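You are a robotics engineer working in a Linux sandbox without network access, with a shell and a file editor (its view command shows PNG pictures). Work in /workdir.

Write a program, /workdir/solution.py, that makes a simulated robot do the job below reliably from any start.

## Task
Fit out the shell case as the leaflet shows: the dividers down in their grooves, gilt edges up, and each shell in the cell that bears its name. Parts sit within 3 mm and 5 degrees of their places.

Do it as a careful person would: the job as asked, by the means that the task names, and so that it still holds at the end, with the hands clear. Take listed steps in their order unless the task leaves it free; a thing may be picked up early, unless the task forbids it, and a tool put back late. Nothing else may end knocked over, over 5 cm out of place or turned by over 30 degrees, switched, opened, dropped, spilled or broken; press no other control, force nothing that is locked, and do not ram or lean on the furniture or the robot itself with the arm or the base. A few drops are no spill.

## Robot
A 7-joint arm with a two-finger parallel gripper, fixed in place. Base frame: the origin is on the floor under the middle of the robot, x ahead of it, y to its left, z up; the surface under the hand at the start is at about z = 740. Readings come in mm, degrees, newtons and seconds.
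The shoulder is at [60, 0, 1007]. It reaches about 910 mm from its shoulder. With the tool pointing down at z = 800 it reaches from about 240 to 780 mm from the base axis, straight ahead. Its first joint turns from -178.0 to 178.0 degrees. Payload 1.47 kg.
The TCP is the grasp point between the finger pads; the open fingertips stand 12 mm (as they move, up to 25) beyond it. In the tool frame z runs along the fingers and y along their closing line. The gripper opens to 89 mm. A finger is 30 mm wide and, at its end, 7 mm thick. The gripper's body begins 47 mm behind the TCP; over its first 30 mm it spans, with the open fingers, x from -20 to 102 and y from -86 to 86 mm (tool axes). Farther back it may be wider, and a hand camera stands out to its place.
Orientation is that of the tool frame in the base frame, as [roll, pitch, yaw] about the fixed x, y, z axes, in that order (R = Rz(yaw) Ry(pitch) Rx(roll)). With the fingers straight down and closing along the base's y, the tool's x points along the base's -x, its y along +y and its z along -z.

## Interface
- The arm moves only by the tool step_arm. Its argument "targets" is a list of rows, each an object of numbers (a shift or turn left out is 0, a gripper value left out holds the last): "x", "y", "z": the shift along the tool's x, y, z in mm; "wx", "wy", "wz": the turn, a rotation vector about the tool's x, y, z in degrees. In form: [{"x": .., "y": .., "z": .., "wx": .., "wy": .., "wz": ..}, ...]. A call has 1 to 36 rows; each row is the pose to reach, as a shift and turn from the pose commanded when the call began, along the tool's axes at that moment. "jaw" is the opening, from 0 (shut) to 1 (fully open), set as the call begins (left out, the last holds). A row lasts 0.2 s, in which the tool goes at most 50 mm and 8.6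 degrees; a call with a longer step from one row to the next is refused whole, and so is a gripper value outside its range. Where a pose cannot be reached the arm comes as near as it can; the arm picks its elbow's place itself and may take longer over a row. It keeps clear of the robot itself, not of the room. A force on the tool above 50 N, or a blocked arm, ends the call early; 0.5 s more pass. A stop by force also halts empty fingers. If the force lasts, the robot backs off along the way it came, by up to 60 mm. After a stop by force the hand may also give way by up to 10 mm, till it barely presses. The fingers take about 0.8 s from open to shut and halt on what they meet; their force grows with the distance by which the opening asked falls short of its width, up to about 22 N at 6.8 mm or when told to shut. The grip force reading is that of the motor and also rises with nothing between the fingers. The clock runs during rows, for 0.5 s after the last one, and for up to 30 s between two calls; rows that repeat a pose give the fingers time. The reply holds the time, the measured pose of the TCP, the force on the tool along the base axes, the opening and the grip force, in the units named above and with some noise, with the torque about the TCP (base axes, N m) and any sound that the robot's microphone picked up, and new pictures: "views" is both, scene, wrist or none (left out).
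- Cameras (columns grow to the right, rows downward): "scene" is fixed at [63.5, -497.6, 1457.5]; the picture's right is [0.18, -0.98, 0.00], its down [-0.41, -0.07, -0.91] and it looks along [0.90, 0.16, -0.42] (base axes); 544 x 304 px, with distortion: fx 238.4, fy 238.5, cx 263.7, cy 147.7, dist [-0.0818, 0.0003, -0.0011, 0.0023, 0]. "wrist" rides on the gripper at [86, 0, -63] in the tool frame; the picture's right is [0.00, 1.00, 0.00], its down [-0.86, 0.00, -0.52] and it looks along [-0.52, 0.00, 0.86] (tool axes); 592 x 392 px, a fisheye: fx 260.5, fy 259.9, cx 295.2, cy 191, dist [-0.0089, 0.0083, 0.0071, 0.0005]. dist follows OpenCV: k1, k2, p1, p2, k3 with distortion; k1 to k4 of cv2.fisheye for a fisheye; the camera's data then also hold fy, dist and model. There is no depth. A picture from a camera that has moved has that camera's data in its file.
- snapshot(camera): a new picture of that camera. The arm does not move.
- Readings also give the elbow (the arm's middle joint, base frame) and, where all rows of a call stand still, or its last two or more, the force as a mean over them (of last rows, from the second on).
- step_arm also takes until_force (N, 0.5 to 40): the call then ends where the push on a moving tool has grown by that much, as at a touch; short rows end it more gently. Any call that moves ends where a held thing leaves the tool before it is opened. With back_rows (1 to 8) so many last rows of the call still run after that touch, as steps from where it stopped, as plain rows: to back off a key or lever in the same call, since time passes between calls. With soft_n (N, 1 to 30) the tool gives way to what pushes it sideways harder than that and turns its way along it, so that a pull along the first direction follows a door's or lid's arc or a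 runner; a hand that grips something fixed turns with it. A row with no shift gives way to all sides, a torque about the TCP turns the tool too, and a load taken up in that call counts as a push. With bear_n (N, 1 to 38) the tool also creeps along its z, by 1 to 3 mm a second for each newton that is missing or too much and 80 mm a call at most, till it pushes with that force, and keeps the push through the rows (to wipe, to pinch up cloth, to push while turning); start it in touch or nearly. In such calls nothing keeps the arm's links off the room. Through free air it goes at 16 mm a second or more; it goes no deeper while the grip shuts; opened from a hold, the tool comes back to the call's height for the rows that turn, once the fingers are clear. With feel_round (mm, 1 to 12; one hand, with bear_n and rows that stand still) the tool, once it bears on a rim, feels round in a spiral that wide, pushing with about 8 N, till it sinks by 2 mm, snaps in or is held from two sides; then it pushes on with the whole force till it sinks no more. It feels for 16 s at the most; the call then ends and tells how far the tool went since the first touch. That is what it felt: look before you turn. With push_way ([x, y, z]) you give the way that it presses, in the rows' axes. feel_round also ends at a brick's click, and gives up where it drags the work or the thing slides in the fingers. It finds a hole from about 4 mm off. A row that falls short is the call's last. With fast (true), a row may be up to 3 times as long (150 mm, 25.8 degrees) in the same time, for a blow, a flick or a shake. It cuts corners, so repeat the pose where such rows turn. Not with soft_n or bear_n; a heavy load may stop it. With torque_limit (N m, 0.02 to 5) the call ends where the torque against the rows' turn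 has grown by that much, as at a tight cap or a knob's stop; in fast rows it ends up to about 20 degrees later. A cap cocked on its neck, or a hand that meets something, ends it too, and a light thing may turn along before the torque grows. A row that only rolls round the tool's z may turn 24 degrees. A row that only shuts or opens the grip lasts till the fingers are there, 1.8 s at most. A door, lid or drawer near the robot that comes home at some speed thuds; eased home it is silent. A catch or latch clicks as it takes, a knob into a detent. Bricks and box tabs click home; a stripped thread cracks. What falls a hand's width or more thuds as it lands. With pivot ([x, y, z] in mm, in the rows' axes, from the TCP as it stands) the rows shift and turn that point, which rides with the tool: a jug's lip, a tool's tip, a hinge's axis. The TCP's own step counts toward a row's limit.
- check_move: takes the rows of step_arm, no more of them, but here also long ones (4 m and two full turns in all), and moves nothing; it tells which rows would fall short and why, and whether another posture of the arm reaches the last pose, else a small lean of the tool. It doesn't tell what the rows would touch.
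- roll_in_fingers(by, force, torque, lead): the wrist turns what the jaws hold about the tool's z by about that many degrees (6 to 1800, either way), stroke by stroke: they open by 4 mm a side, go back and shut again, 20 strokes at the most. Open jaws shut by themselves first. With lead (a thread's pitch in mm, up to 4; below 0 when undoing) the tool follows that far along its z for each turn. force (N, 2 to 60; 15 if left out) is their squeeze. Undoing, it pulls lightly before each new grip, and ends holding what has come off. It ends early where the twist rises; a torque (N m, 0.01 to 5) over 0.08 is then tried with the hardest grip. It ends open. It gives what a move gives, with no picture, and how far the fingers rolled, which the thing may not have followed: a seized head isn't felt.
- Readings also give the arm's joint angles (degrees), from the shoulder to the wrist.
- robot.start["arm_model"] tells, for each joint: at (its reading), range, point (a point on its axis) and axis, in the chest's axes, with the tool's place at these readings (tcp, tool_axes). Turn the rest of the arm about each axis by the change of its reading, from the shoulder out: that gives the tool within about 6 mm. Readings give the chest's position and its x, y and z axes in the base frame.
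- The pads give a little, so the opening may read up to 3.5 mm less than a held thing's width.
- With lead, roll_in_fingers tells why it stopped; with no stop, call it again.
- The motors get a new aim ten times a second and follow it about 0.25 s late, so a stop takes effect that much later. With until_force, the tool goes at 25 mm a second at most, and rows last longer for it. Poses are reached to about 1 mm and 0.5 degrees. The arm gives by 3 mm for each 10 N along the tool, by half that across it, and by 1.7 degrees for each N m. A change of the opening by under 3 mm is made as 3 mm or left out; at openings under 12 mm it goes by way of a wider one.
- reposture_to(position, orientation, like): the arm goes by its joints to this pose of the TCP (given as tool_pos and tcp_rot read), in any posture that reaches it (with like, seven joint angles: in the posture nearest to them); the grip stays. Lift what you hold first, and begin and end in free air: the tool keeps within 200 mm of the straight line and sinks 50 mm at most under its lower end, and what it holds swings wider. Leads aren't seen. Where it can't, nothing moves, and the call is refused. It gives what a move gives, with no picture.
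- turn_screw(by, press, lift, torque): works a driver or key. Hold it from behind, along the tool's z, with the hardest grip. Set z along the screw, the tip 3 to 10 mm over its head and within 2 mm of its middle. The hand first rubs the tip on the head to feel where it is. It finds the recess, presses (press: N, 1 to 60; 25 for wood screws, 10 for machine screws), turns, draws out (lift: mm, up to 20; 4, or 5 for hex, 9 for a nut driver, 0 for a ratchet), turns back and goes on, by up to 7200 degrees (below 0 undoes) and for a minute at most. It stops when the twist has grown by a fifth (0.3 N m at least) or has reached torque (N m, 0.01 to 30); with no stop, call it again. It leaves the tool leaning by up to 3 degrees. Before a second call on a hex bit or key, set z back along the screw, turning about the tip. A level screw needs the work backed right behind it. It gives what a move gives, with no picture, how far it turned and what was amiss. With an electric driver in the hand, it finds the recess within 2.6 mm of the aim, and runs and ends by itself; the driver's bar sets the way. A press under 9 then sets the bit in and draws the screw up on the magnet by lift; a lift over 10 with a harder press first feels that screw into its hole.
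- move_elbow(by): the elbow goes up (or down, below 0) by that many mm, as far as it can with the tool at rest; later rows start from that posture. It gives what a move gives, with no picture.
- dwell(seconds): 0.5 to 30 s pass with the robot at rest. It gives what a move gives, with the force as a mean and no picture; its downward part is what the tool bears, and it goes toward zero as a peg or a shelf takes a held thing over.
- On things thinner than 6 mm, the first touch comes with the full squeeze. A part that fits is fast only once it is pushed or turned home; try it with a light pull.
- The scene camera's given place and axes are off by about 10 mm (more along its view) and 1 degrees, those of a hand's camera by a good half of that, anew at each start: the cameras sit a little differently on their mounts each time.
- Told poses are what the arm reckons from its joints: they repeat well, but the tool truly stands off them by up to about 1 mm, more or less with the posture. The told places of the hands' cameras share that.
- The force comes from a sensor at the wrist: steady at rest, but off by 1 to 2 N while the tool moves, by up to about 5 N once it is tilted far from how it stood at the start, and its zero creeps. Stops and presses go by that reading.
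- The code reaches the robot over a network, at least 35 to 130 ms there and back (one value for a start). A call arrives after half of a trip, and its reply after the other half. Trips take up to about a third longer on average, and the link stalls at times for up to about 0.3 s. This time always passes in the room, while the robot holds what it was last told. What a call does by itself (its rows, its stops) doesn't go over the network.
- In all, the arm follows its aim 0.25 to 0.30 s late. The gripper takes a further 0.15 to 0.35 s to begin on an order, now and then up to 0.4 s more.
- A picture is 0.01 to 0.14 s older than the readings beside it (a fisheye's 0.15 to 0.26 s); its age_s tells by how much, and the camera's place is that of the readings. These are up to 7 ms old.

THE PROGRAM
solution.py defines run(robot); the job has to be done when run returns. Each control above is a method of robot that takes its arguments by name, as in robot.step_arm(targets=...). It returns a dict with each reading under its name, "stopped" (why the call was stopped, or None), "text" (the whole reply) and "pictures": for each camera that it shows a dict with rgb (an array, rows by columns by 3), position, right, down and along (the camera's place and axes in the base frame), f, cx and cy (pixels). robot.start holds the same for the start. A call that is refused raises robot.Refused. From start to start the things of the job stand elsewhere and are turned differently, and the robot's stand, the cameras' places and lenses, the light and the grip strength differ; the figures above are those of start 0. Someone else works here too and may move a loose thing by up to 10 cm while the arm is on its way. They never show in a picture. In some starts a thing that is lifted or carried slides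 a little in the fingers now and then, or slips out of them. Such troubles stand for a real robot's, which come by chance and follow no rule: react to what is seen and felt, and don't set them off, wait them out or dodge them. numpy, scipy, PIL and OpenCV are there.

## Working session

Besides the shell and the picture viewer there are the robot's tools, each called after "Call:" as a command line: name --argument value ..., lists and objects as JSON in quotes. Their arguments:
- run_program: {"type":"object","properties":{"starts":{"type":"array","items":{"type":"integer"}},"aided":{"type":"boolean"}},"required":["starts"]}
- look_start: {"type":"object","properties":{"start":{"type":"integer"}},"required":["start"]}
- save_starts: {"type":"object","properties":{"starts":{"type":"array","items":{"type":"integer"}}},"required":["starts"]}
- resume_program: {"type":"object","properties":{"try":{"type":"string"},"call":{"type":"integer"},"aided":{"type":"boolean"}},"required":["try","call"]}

Start 0 reads:
t: 0.0
tool_pos: [362.0, 361.1, 1047.0]
tcp_rot: [180.0, 0.0, -180.0]
force: [0.0, 0.0, 0.0]
ft_torque: [0.0, 0.0, 0.0]
finger_gap: 88.8
grip_force: 0.2
joint angles: [47.8, -1.7, 2.2, 105.8, 0.1, 76.0, -129.9]
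elbow: [88.0, 34.1, 1301.0]
chest position: [-0.1, -0.0, 1007.0]
chest axes: [[1.0, -0.0002, 0.0], [0.0002, 1.0, 0.0], [0.0, 0.0, 1.0]]
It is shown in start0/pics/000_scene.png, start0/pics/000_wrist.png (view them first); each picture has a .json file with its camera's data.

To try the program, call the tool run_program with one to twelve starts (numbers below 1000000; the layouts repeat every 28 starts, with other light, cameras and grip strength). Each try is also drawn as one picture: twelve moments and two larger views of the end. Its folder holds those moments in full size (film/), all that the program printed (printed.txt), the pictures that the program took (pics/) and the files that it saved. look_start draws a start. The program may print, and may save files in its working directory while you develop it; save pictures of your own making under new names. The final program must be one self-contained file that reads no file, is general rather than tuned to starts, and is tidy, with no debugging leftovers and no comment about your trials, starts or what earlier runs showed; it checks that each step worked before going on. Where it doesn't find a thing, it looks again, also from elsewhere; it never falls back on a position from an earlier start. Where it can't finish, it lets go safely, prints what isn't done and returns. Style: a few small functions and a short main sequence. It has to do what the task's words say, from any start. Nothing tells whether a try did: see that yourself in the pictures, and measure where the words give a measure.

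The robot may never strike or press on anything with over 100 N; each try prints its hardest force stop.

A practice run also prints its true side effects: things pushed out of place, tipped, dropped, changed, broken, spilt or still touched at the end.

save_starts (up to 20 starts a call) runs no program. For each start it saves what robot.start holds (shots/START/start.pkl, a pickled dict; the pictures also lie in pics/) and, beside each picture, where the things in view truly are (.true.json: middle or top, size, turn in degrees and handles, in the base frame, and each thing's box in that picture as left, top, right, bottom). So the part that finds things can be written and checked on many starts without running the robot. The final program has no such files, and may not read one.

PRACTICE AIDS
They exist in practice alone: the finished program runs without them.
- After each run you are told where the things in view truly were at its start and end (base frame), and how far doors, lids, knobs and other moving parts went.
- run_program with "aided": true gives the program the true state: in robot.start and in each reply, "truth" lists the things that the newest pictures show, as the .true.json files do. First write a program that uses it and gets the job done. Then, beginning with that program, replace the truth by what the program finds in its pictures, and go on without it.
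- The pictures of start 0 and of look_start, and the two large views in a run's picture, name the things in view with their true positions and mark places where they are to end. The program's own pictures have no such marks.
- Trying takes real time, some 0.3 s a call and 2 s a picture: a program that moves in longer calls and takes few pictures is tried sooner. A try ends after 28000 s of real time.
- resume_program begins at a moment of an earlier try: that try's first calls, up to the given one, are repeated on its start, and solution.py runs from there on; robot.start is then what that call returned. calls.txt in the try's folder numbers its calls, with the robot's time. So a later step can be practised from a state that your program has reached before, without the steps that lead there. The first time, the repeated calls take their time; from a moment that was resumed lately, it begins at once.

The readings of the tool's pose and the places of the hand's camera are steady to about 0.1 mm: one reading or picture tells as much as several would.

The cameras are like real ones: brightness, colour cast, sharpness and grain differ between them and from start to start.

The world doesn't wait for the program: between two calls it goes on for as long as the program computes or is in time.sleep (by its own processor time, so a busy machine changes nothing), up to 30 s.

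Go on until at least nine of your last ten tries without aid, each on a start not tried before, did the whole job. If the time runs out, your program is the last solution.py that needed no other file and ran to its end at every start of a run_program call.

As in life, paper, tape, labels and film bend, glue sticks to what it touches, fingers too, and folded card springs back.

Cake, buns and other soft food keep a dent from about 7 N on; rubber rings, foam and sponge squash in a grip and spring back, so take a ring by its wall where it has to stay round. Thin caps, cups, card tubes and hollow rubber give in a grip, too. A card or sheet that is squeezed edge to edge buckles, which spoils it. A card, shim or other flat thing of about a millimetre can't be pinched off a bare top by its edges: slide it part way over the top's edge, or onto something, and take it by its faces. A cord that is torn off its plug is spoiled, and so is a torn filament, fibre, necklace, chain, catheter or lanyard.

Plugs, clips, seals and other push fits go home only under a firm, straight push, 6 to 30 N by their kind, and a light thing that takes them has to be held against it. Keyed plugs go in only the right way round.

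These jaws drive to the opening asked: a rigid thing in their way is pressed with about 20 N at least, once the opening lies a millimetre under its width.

```bash
cd /workdir; ls -laR . | head -50; cat start0/pics/*.json; nproc; free -g; python3 -c "import cv2, scipy, numpy; print(cv2.__version__, scipy.__version__, numpy.__version__)"; pip list 2>/dev/null
```

```text
.:
total 16
drwxr-xr-x  4 agent agent 4096 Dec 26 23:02 .
drwxr-xr-x 22 root  root  4096 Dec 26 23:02 ..
drwxr-xr-x  2 agent agent 4096 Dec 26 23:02 pics
drwxr-xr-x  3 agent agent 4096 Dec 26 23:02 start0

./pics:
total 8
drwxr-xr-x 2 agent agent 4096 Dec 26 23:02 .
drwxr-xr-x 4 agent agent 4096 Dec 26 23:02 ..

./start0:
total 12
drwxr-xr-x 3 agent agent 4096 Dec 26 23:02 .
drwxr-xr-x 4 agent agent 4096 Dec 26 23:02 ..
drwxr-xr-x 2 agent agent 4096 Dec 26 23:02 pics

./start0/pics:
total 576
drwxr-xr-x 2 agent agent   4096 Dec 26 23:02 .
drwxr-xr-x 3 agent agent   4096 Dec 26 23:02 ..
-rw-r--r-- 1 agent agent    275 Jan  1  1970 000_scene.json
-rw-r--r-- 1 agent agent 240225 Jan  1  1970 000_scene.png
-rw-r--r-- 1 agent agent    270 Jan  1  1970 000_wrist.json
-rw-r--r-- 1 agent agent 330592 Jan  1  1970 000_wrist.png
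{"position": [63.5, -497.6, 1457.5], "right": [0.1754, -0.9845, 0.0], "down": [-0.4091, -0.0729, -0.9096], "along": [0.8955, 0.1596, -0.4155], "f": 238.4, "cx": 263.7, "cy": 147.7, "fy": 238.5, "dist": [-0.0818, 0.0003, -0.0011, 0.0023, 0], "model": "radial", "age_s": 0.038}{"position": [275.2, 360.2, 1109.8], "right": [0.0007, 1.0, 0.0003], "down": [0.8548, -0.0008, 0.5189], "along": [0.5189, -0.0001, -0.8548], "f": 260.5, "cx": 295.2, "cy": 191.0, "fy": 259.9, "dist": [-0.0089, 0.0083, 0.0071, 0.0005], "model": "fisheye", "age_s": 0.219}2
               total        used        free      shared  buff/cache   available
Mem:               3           0           3           0           0           3
Swap:              0           0           0
4.12.0 1.16.1 2.3.5
```

View /workdir/start0/pics/000_scene.png

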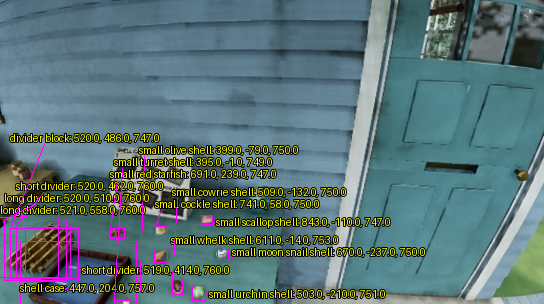

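View /workdir/start0/pics/000_wrist.png

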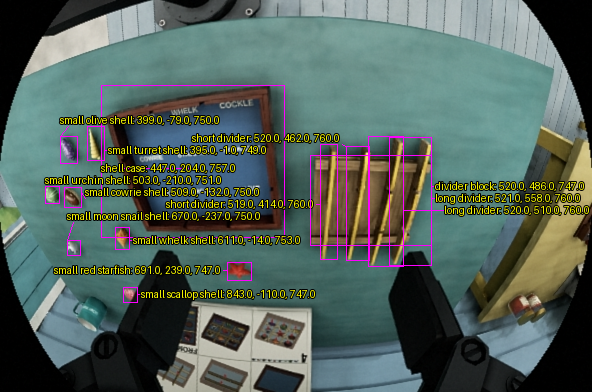

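Call:
save_starts --starts '[0,1,2,3,4,5,6,7,8,9,10,11,12,13]'

```text
shots/0: start.pkl, pics/000_scene.true.json, pics/000_wrist.true.json
shots/1: start.pkl, pics/000_scene.true.json, pics/000_wrist.true.json
shots/2: start.pkl, pics/000_scene.true.json, pics/000_wrist.true.json
shots/3: start.pkl, pics/000_scene.true.json, pics/000_wrist.true.json
shots/4: start.pkl, pics/000_scene.true.json, pics/000_wrist.true.json
shots/5: start.pkl, pics/000_scene.true.json, pics/000_wrist.true.json
shots/6: start.pkl, pics/000_scene.true.json, pics/000_wrist.true.json
shots/7: start.pkl, pics/000_scene.true.json, pics/000_wrist.true.json
shots/8: start.pkl, pics/000_scene.true.json, pics/000_wrist.true.json
shots/9: start.pkl, pics/000_scene.true.json, pics/000_wrist.true.json
shots/10: start.pkl, pics/000_scene.true.json, pics/000_wrist.true.json
shots/11: start.pkl, pics/000_scene.true.json, pics/000_wrist.true.json
shots/12: start.pkl, pics/000_scene.true.json, pics/000_wrist.true.json
shots/13: start.pkl, pics/000_scene.true.json, pics/000_wrist.true.json
```

Call:
look_start --start 1

```text
t: 0.0
tool_pos: [330.4, 134.0, 1046.8]
tcp_rot: [180.0, 0.0, 179.9]
force: [0.0, 0.0, 0.0]
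ft_torque: [0.0, 0.0, 0.0]
finger_gap: 88.8
grip_force: 0.0
joint angles: [59.2, -39.2, -23.7, 134.6, -14.9, 82.4, -137.6]
elbow: [2.0, -137.9, 1264.0]
chest position: [-0.2, -0.1, 1007.0]
chest axes: [[1.0, -0.0002, 0.0], [0.0002, 1.0, 0.0], [0.0, 0.0, 1.0]]
pictures: runs/002_start1/pics/000_scene.png, runs/002_start1/pics/000_wrist.png
```

```bash
cd /workdir; ls -R shots/0 runs; cat shots/0/pics/000_wrist.true.json; echo; cat shots/0/pics/000_scene.true.json | head -c 1500; python3 -c "
import pickle
d=pickle.load(open('shots/0/start.pkl','rb'))
for k,v in d.items():
    if k=='pictures':
        for c,p in v.items(): print(c,{a:(b if a!='rgb' else b.shape) for a,b in p.items()})
    else: print(k,v)
"
```

```text
runs:
002_start1

runs/002_start1:
pics

runs/002_start1/pics:
000_scene.json
000_scene.png
000_wrist.json
000_wrist.png

shots/0:
pics
start.pkl

shots/0/pics:
000_scene.json
000_scene.png
000_scene.true.json
000_wrist.json
000_wrist.png
000_wrist.true.json
{"time_s": 0.0, "things": [{"name": "shell case", "centre": [447.0, 204.0, 757.0], "size": [260.0, 224.0, 34.0], "yaw": 93.0, "tilt": 0, "foot_top_z": [740.0, 774.0], "box": [101, 85, 284, 237]}, {"name": "long divider", "centre": [521.0, 558.0, 760.0], "size": [245.0, 6.0, 28.0], "yaw": -1.0, "tilt": 0, "foot_top_z": [746.0, 774.0], "box": [389, 137, 431, 265]}, {"name": "long divider", "centre": [520.0, 510.0, 760.0], "size": [245.0, 6.0, 28.0], "yaw": -1.0, "tilt": 0, "foot_top_z": [746.0, 774.0], "box": [368, 136, 403, 266]}, {"name": "short divider", "centre": [520.0, 462.0, 760.0], "size": [209.0, 6.0, 28.0], "yaw": -1.0, "tilt": 0, "foot_top_z": [746.0, 774.0], "box": [346, 146, 369, 260]}, {"name": "short divider", "centre": [519.0, 414.0, 760.0], "size": [209.0, 6.0, 28.0], "yaw": -1.0, "tilt":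 0, "foot_top_z": [746.0, 774.0], "box": [320, 144, 337, 259]}, {"name": "small scallop shell", "centre": [843.0, -110.0, 747.0], "size": [55.0, 49.0, 15.0], "yaw": -37.0, "tilt": 0, "foot_top_z": [740.0, 755.0], "box": [123, 287, 137, 302]}, {"name": "small whelk shell", "centre": [611.0, -14.0, 753.0], "size": [58.0, 28.0, 27.0], "yaw": 163.0, "tilt": 0, "foot_top_z": [740.0, 767.0], "box": [115, 227, 129, 249]}, {"name": "small cockle shell", "centre": [741.0, 58.0, 750.0], "size": [44.0, 48.0, 19.0], "yaw": 2.0, "tilt": 0, "foot_top_z": [740.0, 759.0]}, {"name": "small cowrie shell", "centre": [509.0, -132.0, 750.0], "size": [49.0, 32.0, 20.0], "yaw": -141.0, "tilt": 0, "foot_top_z": [740.0, 760.0], "box": [64, 187, 81, 207]}, {"name": "small red starfish", "centre": [691.0, 239.0, 747.0], "size": [52.0, 54.0, 14.0], "yaw": -73.0, "tilt": 0, "foot_top_z": [740.0, 754.0], "box": [227, 262, 251, 280]}, {"name": "small moon snail shell", "centre": [670.0, -237.0, 750.0], "size": [40.0, 40.0, 21.0], "yaw": 87.0, "tilt": 0, "foot_top_z": [740.0, 761.0], "box": [67, 240, 80, 255]}, {"name": "small turret shell", "centre": [395.0, -1.0, 749.0], "size": [64.0, 19.0, 18.0], "yaw": 177.0, "tilt": 0, "foot_top_z": [740.0, 758.0], "box": [87, 126, 104, 160]}, {"name": "small urchin shell", "centre": [503.0, -210.0, 751.0], "size": [42.0, 42.0, 22.0], "yaw": -119.0, "tilt": 0, "foot_top_z": [740.0, 762.0], "box": [45, 186, 59, 203]}, {"name": "small olive shell", "centre": [399.0, -79.0, 750.0], "size": [51.0, 20.0, 20.0], "yaw": 17.0, "tilt": 0, "foot_top_z": [740.0, 760.0], "box": [60, 136, 77, 163]}, {"name": "divider block", "centre": [520.0, 486.0, 747.0], "size": [170.0, 190.0, 15.0], "yaw": -1.0, "tilt": 0, "foot_top_z": [740.0, 755.0], "box": [310, 155, 431, 245]}]}
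{"time_s": 0.0, "things": [{"name": "shell case", "centre": [447.0, 204.0, 757.0], "size": [260.0, 224.0, 34.0], "yaw": 93.0, "tilt": 0, "foot_top_z": [740.0, 774.0], "box": [20, 241, 136, 326]}, {"name": "long divider", "centre": [521.0, 558.0, 760.0], "size": [245.0, 6.0, 28.0], "yaw": -1.0, "tilt": 0, "foot_top_z": [746.0, 774.0], "box": [-3, 217, 58, 277]}, {"name": "long divider", "centre": [520.0, 510.0, 760.0], "size": [245.0, 6.0, 28.0], "yaw": -1.0, "tilt": 0, "foot_top_z": [746.0, 774.0], "box": [4, 219, 66, 280]}, {"name": "short divider", "centre": [520.0, 462.0, 760.0], "size": [209.0, 6.0, 28.0], "yaw": -1.0, "tilt": 0, "foot_top_z": [746.0, 774.0], "box": [16, 225, 70, 278]}, {"name": "short divider", "centre": [519.0, 414.0, 760.0], "size": [209.0, 6.0, 28.0], "yaw": -1.0, "tilt": 0, "foot_top_z": [746.0, 774.0], "box": [25, 227, 78, 281]}, {"name": "small scallop shell", "centre": [843.0, -110.0, 747.0], "size": [55.0, 49.0, 15.0], "yaw": -37.0, "tilt": 0, "foot_top_z": [740.0, 755.0], "box": [201, 215, 212, 224]}, {"name": "small whelk shell", "centre": [611.0, -14.0, 753.0], "size": [58.0, 28.0, 27.0], "yaw": 163.0, "tilt": 0, "foot_top_z": [740.0, 767.0], "box": [154, 249, 167, 262]}, {"name": "small cockle shell", "centre": [741.0, 58.0, 750.0], "size": [44.0, 48.0, 19.0], "yaw": 2.0, "tilt": 0, "foot_top_z": [740.0, 759.0], "box": [155, 226, 167, 235]}, {"name": "small cowrie shell", "centre": [509.0, -132.0, 750.0], "size": [49.0, 32.0, 20.0], "yaw": -1stopped None
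text t: 0.0
tool_pos: [362.0, 361.1, 1047.0]
tcp_rot: [180.0, 0.0, -180.0]
force: [0.0, 0.0, 0.0]
ft_torque: [0.0, 0.0, 0.0]
finger_gap: 88.8
grip_force: 0.2
joint angles: [47.8, -1.7, 2.2, 105.8, 0.1, 76.0, -129.9]
elbow: [88.0, 34.1, 1301.0]
chest position: [-0.1, -0.0, 1007.0]
chest axes: [[1.0, -0.0002, 0.0], [0.0002, 1.0, 0.0], [0.0, 0.0, 1.0]]
t 0.0
tool_pos [362.0, 361.1, 1047.0]
tcp_rot [180.0, 0.0, -180.0]
force [0.0, 0.0, 0.0]
ft_torque [0.0, 0.0, 0.0]
finger_gap 88.8
grip_force 0.2
joint angles [47.8, -1.7, 2.2, 105.8, 0.1, 76.0, -129.9]
elbow [88.0, 34.1, 1301.0]
chest position [-0.1, -0.0, 1007.0]
chest axes [[1.0, -0.0002, 0.0], [0.0002, 1.0, 0.0], [0.0, 0.0, 1.0]]
scene {'position': array([  63.5, -497.6, 1457.5]), 'right': array([ 0.1754, -0.9845,  0.    ]), 'down': array([-0.4091, -0.0729, -0.9096]), 'along': array([ 0.8955,  0.1596, -0.4155]), 'f': 238.4, 'cx': 263.7, 'cy': 147.7, 'fy': 238.5, 'dist': array([-0.0818,  0.0003, -0.0011,  0.0023,  0.    ]), 'model': 'radial', 'age_s': 0.038, 'rgb': (304, 544, 3)}
wrist {'position': array([ 275.2,  360.2, 1109.8]), 'right': array([7.e-04, 1.e+00, 3.e-04]), 'down': array([ 8.548e-01, -8.000e-04,  5.189e-01]), 'along': array([ 5.189e-01, -1.000e-04, -8.548e-01]), 'f': 260.5, 'cx': 295.2, 'cy': 191.0, 'fy': 259.9, 'dist': array([-0.0089,  0.0083,  0.0071,  0.0005]), 'model': 'fisheye', 'age_s': 0.219, 'rgb': (392, 592, 3)}
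arm_model {'at': [47.84, -1.75, 2.24, 105.77, 0.06, 75.98, -129.91], 'range': [[-175.0, 175.0], [-116.0, 118.0], [-175.0, 175.0], [-3.0, 181.0], [-175.0, 175.0], [-95.0, 178.0], [-175.0, 175.0]], 'point': [[60.0, 0.0, 0.0], [60.0, 0.0, 0.0], [54.0, -6.6, 292.9], [87.7, 33.6, 294.5], [313.0, 302.8, 286.7], [313.0, 302.8, 286.7], [361.8, 361.1, 189.7]], 'axis': [[0.0, 0.0, 1.0], [-0.7412, 0.6713, 0.0], [-0.0205, -0.0226, 0.9995], [-0.7669, 0.6418, -0.0012], [0.6229, 0.7439, -0.2423], [-0.7667, 0.642, -0.0001], [0.0001, -0.0001, -1.0]], 'slides': [False, False, False, False, False, False, False], 'tcp': [361.8, 361.1, 39.9], 'tool_axes': [[-1.0, 0.0004, -0.0001], [0.0004, 1.0, -0.0001], [0.0001, -0.0001, -1.0]]}
```

View /workdir/runs/002_start1/pics/000_wrist.png

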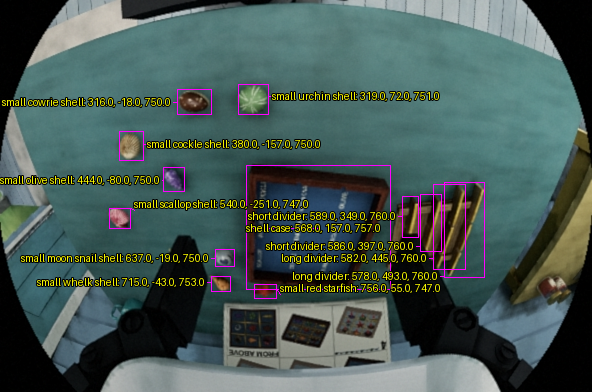

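Call:
save_starts --starts '[14,15,16,17,18,19,20,21,22,23,24,25,26,27]'

```text
shots/14: start.pkl, pics/000_scene.true.json, pics/000_wrist.true.json
shots/15: start.pkl, pics/000_scene.true.json, pics/000_wrist.true.json
shots/16: start.pkl, pics/000_scene.true.json, pics/000_wrist.true.json
shots/17: start.pkl, pics/000_scene.true.json, pics/000_wrist.true.json
shots/18: start.pkl, pics/000_scene.true.json, pics/000_wrist.true.json
shots/19: start.pkl, pics/000_scene.true.json, pics/000_wrist.true.json
shots/20: start.pkl, pics/000_scene.true.json, pics/000_wrist.true.json
shots/21: start.pkl, pics/000_scene.true.json, pics/000_wrist.true.json
shots/22: start.pkl, pics/000_scene.true.json, pics/000_wrist.true.json
shots/23: start.pkl, pics/000_scene.true.json, pics/000_wrist.true.json
shots/24: start.pkl, pics/000_scene.true.json, pics/000_wrist.true.json
shots/25: start.pkl, pics/000_scene.true.json, pics/000_wrist.true.json
shots/26: start.pkl, pics/000_scene.true.json, pics/000_wrist.true.json
shots/27: start.pkl, pics/000_scene.true.json, pics/000_wrist.true.json
```

```bash
cd /workdir; mkdir -p view; cat > mont.py <<'E'
import sys, cv2, numpy as np
def mont(ims, cols):
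    h=max(i.shape[0] for i in ims); w=max(i.shape[1] for i in ims)
    rows=(len(ims)+cols-1)//cols
    o=np.zeros((rows*h,cols*w,3),np.uint8)
    for k,i in enumerate(ims):
        o[k//cols*h:k//cols*h+i.shape[0],k%cols*w:k%cols*w+i.shape[1]]=i
    return o
if __name__=='__main__':
    cv2.imwrite(sys.argv[1],mont([cv2.imread(f) for f in sys.argv[3:]],int(sys.argv[2])))
E
python3 mont.py view/m0.png 3 shots/{0,1,2,3,4,5,6,7,8}/pics/000_wrist.png
```

```text
(no output)
```

View /workdir/view/m0.png

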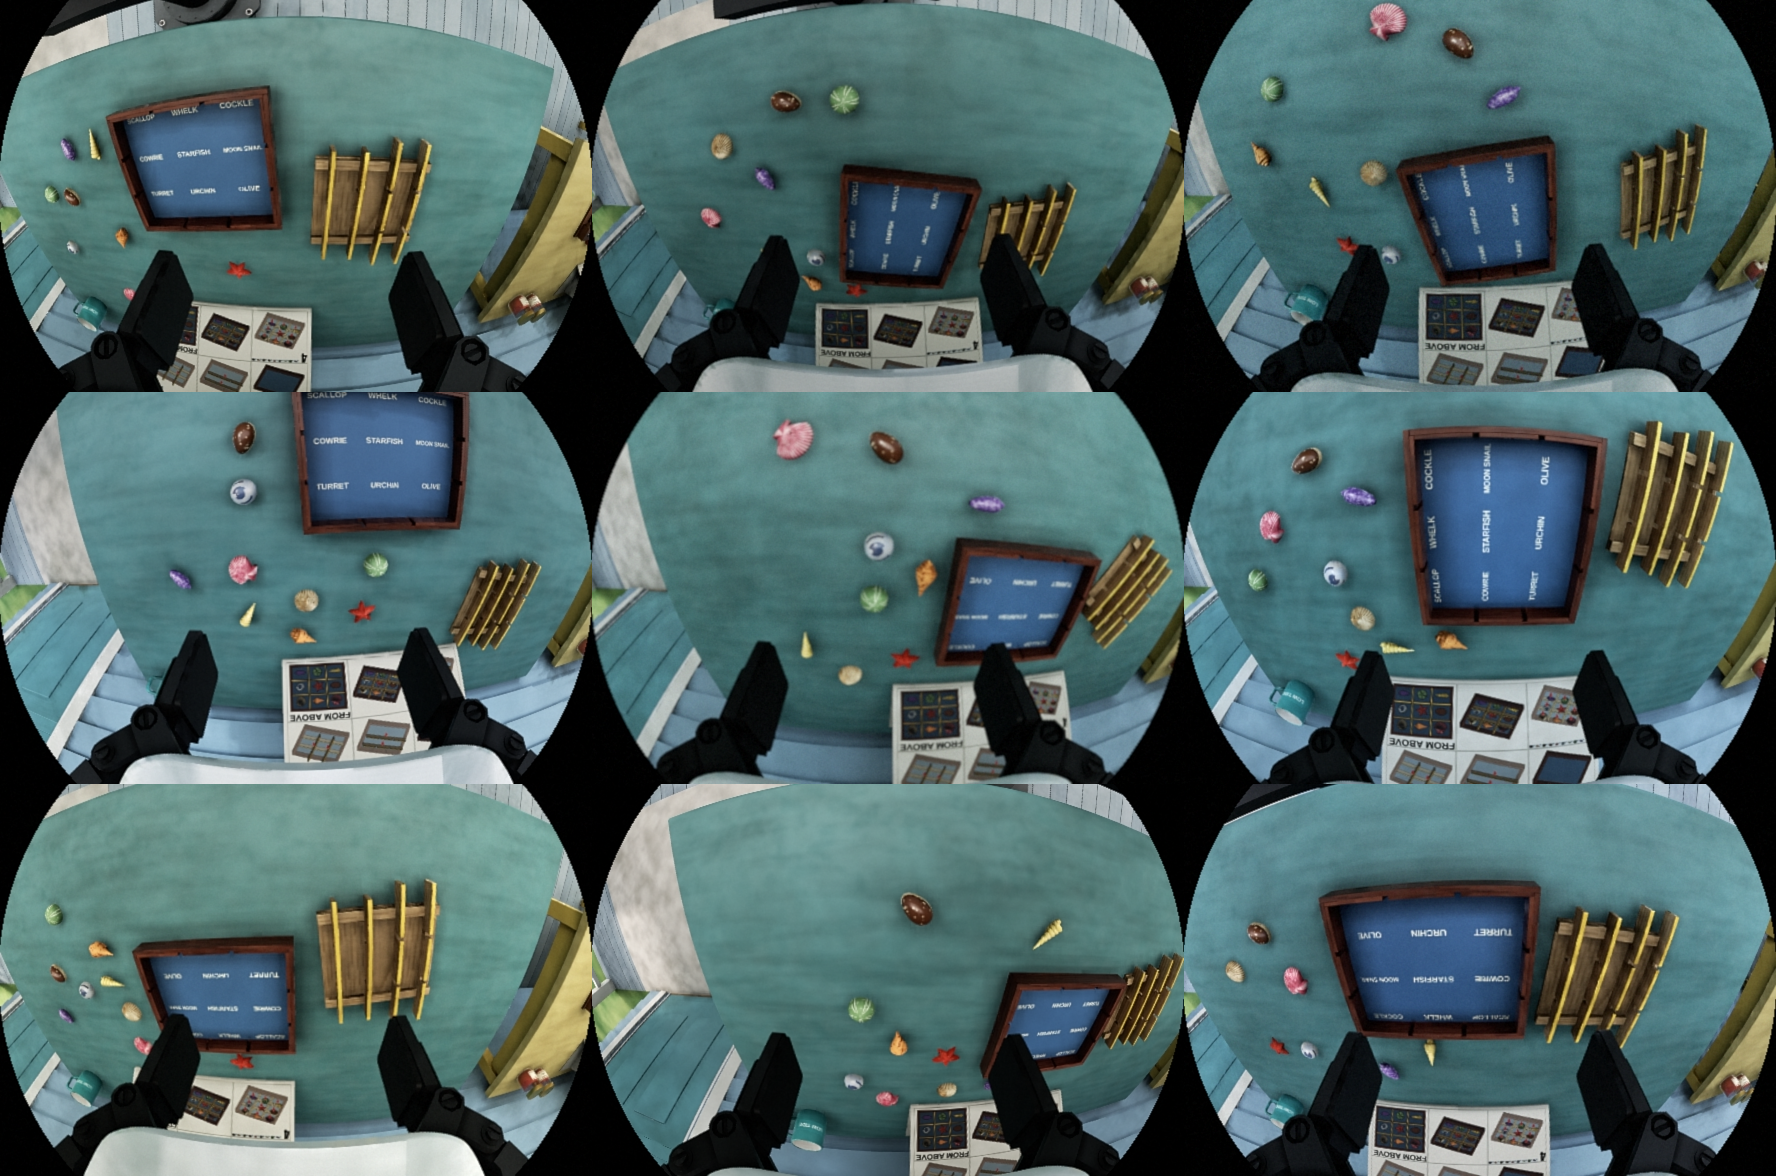

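```bash
cd /workdir; cat > tr.py <<'E'
import json,pickle,numpy as np
def truth(s):
    out={}
    for c in ('wrist','scene'):
        for t in json.load(open(f'shots/{s}/pics/000_{c}.true.json'))['things']:
            out[(t['name'],tuple(t['centre']))]=t
    return list(out.values())
if __name__=='__main__':
  sizes={}
  for s in range(28):
    T=truth(s); d=pickle.load(open(f'shots/{s}/start.pkl','rb'))
    print(s,d['tool_pos'],d['tcp_rot'],len(T),[ (t['name'][:13],t['centre'],t['yaw']) for t in T if t['name'] in('shell case','divider block')])
    for t in T: sizes.setdefault(t['name'],set()).add(tuple(t['size'])+tuple(t['foot_top_z']))
    P=np.array([t['centre'] for t in T if 'small' in t['name']])
    D=np.linalg.norm(P[:,None,:2]-P[None,:,:2],axis=2)+np.eye(len(P))*999
    r=np.hypot(P[:,0],P[:,1])
    print('    shells',P.min(0)[:2],P.max(0)[:2],'r',r.min().round(),r.max().round(),'mind',D.min().round())
  for k,v in sizes.items(): print(k,v)
E
python3 tr.py
```

```text
0 [362.0, 361.1, 1047.0] [180.0, 0.0, -180.0] 15 [('shell case', [447.0, 204.0, 757.0], 93.0), ('divider block', [520.0, 486.0, 747.0], -1.0)]
    shells [ 395. -237.] [843. 239.] r 395.0 850.0 mind 78.0
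1 [330.4, 134.0, 1046.8] [180.0, 0.0, 179.9] 14 [('shell case', [568.0, 157.0, 757.0], 173.0)]
    shells [ 316. -251.] [756.  72.] r 317.0 758.0 mind 82.0
2 [445.1, 126.1, 1028.5] [180.0, 0.0, -180.0] 14 [('shell case', [625.0, 142.0, 757.0], -170.0)]
    shells [ 311. -270.] [717. 161.] r 311.0 718.0 mind 92.0
3 [460.1, -52.3, 1063.0] [180.0, 0.0, -180.0] 14 [('shell case', [388.0, 73.0, 757.0], 94.0)]
    shells [ 366. -271.] [731.  78.] r 389.0 733.0 mind 81.0
4 [446.6, 75.2, 1005.0] [180.0, 0.0, -180.0] 14 [('shell case', [596.0, 304.0, 757.0], -92.0)]
    shells [349. -57.] [761. 213.] r 351.0 761.0 mind 78.0
5 [476.0, 242.1, 994.5] [-180.0, 0.0, 180.0] 16 [('shell case', [495.0, 272.0, 757.0], -180.0), ('divider block', [436.0, 522.0, 747.0], -3.0)]
    shells [ 383. -166.] [750. 197.] r 383.0 750.0 mind 78.0
6 [416.6, 334.1, 1028.4] [179.9, 0.0, 179.9] 15 [('shell case', [596.0, 209.0, 757.0], -89.0), ('divider block', [513.0, 474.0, 747.0], 8.0)]
    shells [ 413. -238.] [769. 229.] r 432.0 802.0 mind 73.0
7 [390.6, -311.2, 1003.6] [-180.0, 0.0, 179.9] 14 [('shell case', [605.0, 0.0, 757.0], -90.0)]
    shells [ 399. -388.] [830. -83.] r 433.0 889.0 mind 91.0
8 [343.3, 401.6, 989.2] [-180.0, 0.0, -180.0] 15 [('shell case', [430.0, 340.0, 757.0], -90.0), ('divider block', [455.0, 591.0, 747.0], -4.0)]
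    shells [364. -62.] [760. 320.] r 368.0 763.0 mind 88.0
9 [413.7, 208.3, 1063.9] [-179.8, 0.0, 179.9] 14 [('shell case', [541.0, 297.0, 757.0], -97.0)]
    shells [ 326. -125.] [728. 305.] r 349.0 789.0 mind 93.0
10 [414.6, 99.6, 1046.4] [179.9, 0.1, -180.0] 14 [('shell case', [555.0, 250.0, 757.0], -90.0)]
    shells [ 306. -198.] [744. 148.] r 340.0 744.0 mind 82.0
11 [374.3, 272.5, 1079.7] [180.0, -0.1, 179.9] 15 [('shell case', [552.0, 139.0, 757.0], -89.0), ('divider block', [523.0, 413.0, 747.0], -12.0)]
    shells [ 375. -254.] [744. 248.] r 415.0 784.0 mind 76.0
12 [395.6, 240.2, 1074.1] [-180.0, 0.0, -180.0] 15 [('shell case', [516.0, 120.0, 757.0], -101.0), ('divider block', [486.0, 423.0, 747.0], -19.0)]
    shells [ 270. -239.] [729. 197.] r 282.0 755.0 mind 88.0
13 [503.1, -8.9, 1085.8] [179.9, 0.0, 179.9] 14 [('shell case', [463.0, 261.0, 757.0], 180.0)]
    shells [ 395. -152.] [735. 372.] r 399.0 794.0 mind 75.0
14 [245.8, 308.4, 984.3] [180.0, 0.0, -180.0] 15 [('shell case', [546.0, 155.0, 757.0], -94.0), ('divider block', [508.0, 432.0, 747.0], 28.0)]
    shells [ 339. -265.] [822.  -9.] r 351.0 832.0 mind 76.0
15 [358.6, 162.8, 1060.1] [-179.9, 0.0, 180.0] 15 [('shell case', [567.0, -1.0, 757.0], -84.0), ('divider block', [611.0, 300.0, 747.0], 18.0)]
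    shells [ 363. -447.] [ 800. -110.] r 409.0 854.0 mind 96.0
16 [435.6, -309.0, 1054.7] [-180.0, 0.0, -180.0] 14 [('shell case', [605.0, 150.0, 757.0], -90.0)]
    shells [ 394. -243.] [810. 170.] r 429.0 819.0 mind 70.0
17 [460.1, -50.9, 1007.2] [180.0, 0.0, -179.9] 14 [('shell case', [560.0, 146.0, 757.0], -88.0)]
    shells [ 263. -242.] [746. 207.] r 267.0 767.0 mind 82.0
18 [323.3, 395.4, 1070.4] [180.0, 0.0, 179.9] 15 [('shell case', [549.0, 257.0, 757.0], -92.0), ('divider block', [527.0, 545.0, 747.0], -12.0)]
    shells [ 361. -154.] [765. 187.] r 365.0 780.0 mind 75.0
19 [399.1, 143.4, 1068.1] [-180.0, 0.1, -179.9] 14 [('shell case', [555.0, 200.0, 757.0], -90.0)]
    shells [ 315. -246.] [787. 172.] r 317.0 789.0 mind 103.0
20 [449.7, -110.2, 1069.0] [180.0, -0.1, -180.0] 14 [('shell case', [575.0, 300.0, 757.0], -97.0)]
    shells [ 360. -111.] [788. 183.] r 367.0 795.0 mind 91.0
21 [247.9, 442.7, 1047.1] [180.0, 0.0, 180.0] 15 [('shell case', [547.0, 320.0, 757.0], 175.0), ('divider block', [546.0, 588.0, 747.0], 13.0)]
    shells [ 346. -115.] [705. 200.] r 393.0 714.0 mind 80.0
22 [383.9, -232.4, 1054.6] [-180.0, 0.0, 179.9] 14 [('shell case', [474.0, 49.0, 757.0], -175.0)]
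    shells [ 399. -398.] [776.  75.] r 475.0 814.0 mind 85.0
23 [459.9, -54.9, 1019.8] [180.0, 0.0, -180.0] 14 [('shell case', [608.0, 139.0, 757.0], -88.0)]
    shells [ 435. -312.] [778.  33.] r 450.0 779.0 mind 81.0
24 [481.6, -175.9, 985.8] [180.0, 0.0, 179.9] 14 [('shell case', [603.0, 222.0, 757.0], 2.0)]
    shells [ 387. -234.] [738. 148.] r 414.0 756.0 mind 72.0
25 [341.8, 388.9, 1040.8] [-180.0, 0.0, 180.0] 15 [('shell case', [509.0, 200.0, 757.0], -89.0), ('divider block', [580.0, 466.0, 747.0], -8.0)]
    shells [ 305. -207.] [850. 102.] r 316.0 859.0 mind 71.0
26 [474.4, -9.2, 995.8] [-180.0, 0.0, 180.0] 14 [('shell case', [557.0, 244.0, 757.0], 90.0)]
    shells [ 327. -145.] [807. 130.] r 327.0 807.0 mind 81.0
27 [419.4, -213.7, 1088.4] [-180.0, -0.1, -180.0] 14 [('shell case', [629.0, 5.0, 757.0], -89.0)]
    shells [ 353. -431.] [ 755. -177.] r 414.0 792.0 mind 63.0
shell case {(260.0, 224.0, 34.0, 740.0, 774.0)}
long divider {(245.0, 6.0, 28.0, 746.0, 774.0)}
short divider {(209.0, 6.0, 28.0, 746.0, 774.0)}
small scallop shell {(55.0, 49.0, 15.0, 740.0, 755.0)}
small whelk shell {(58.0, 28.0, 27.0, 740.0, 767.0)}
small cockle shell {(44.0, 48.0, 19.0, 740.0, 759.0)}
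small cowrie shell {(49.0, 32.0, 20.0, 740.0, 760.0)}
small red starfish {(52.0, 54.0, 14.0, 740.0, 754.0)}
small moon snail shell {(40.0, 40.0, 21.0, 740.0, 761.0)}
small turret shell {(64.0, 19.0, 18.0, 740.0, 758.0)}
small urchin shell {(42.0, 42.0, 22.0, 740.0, 762.0)}
small olive shell {(51.0, 20.0, 20.0, 740.0, 760.0)}
divider block {(170.0, 190.0, 15.0, 740.0, 755.0)}
shell case leaflet {(420.0, 193.0, 265.0, 740.0, 1005.0)}
```

```bash
cd /workdir; python3 mont.py view/m1.png 4 shots/{9,10,11,12,13,14,15,16,17,18,19,20}/pics/000_wrist.png;  python3 mont.py view/m2.png 4 shots/{21,22,23,24,25,26,27}/pics/000_wrist.png shots/{0,1,2,3,4}/pics/000_scene.png
```

```text
(no output)
```

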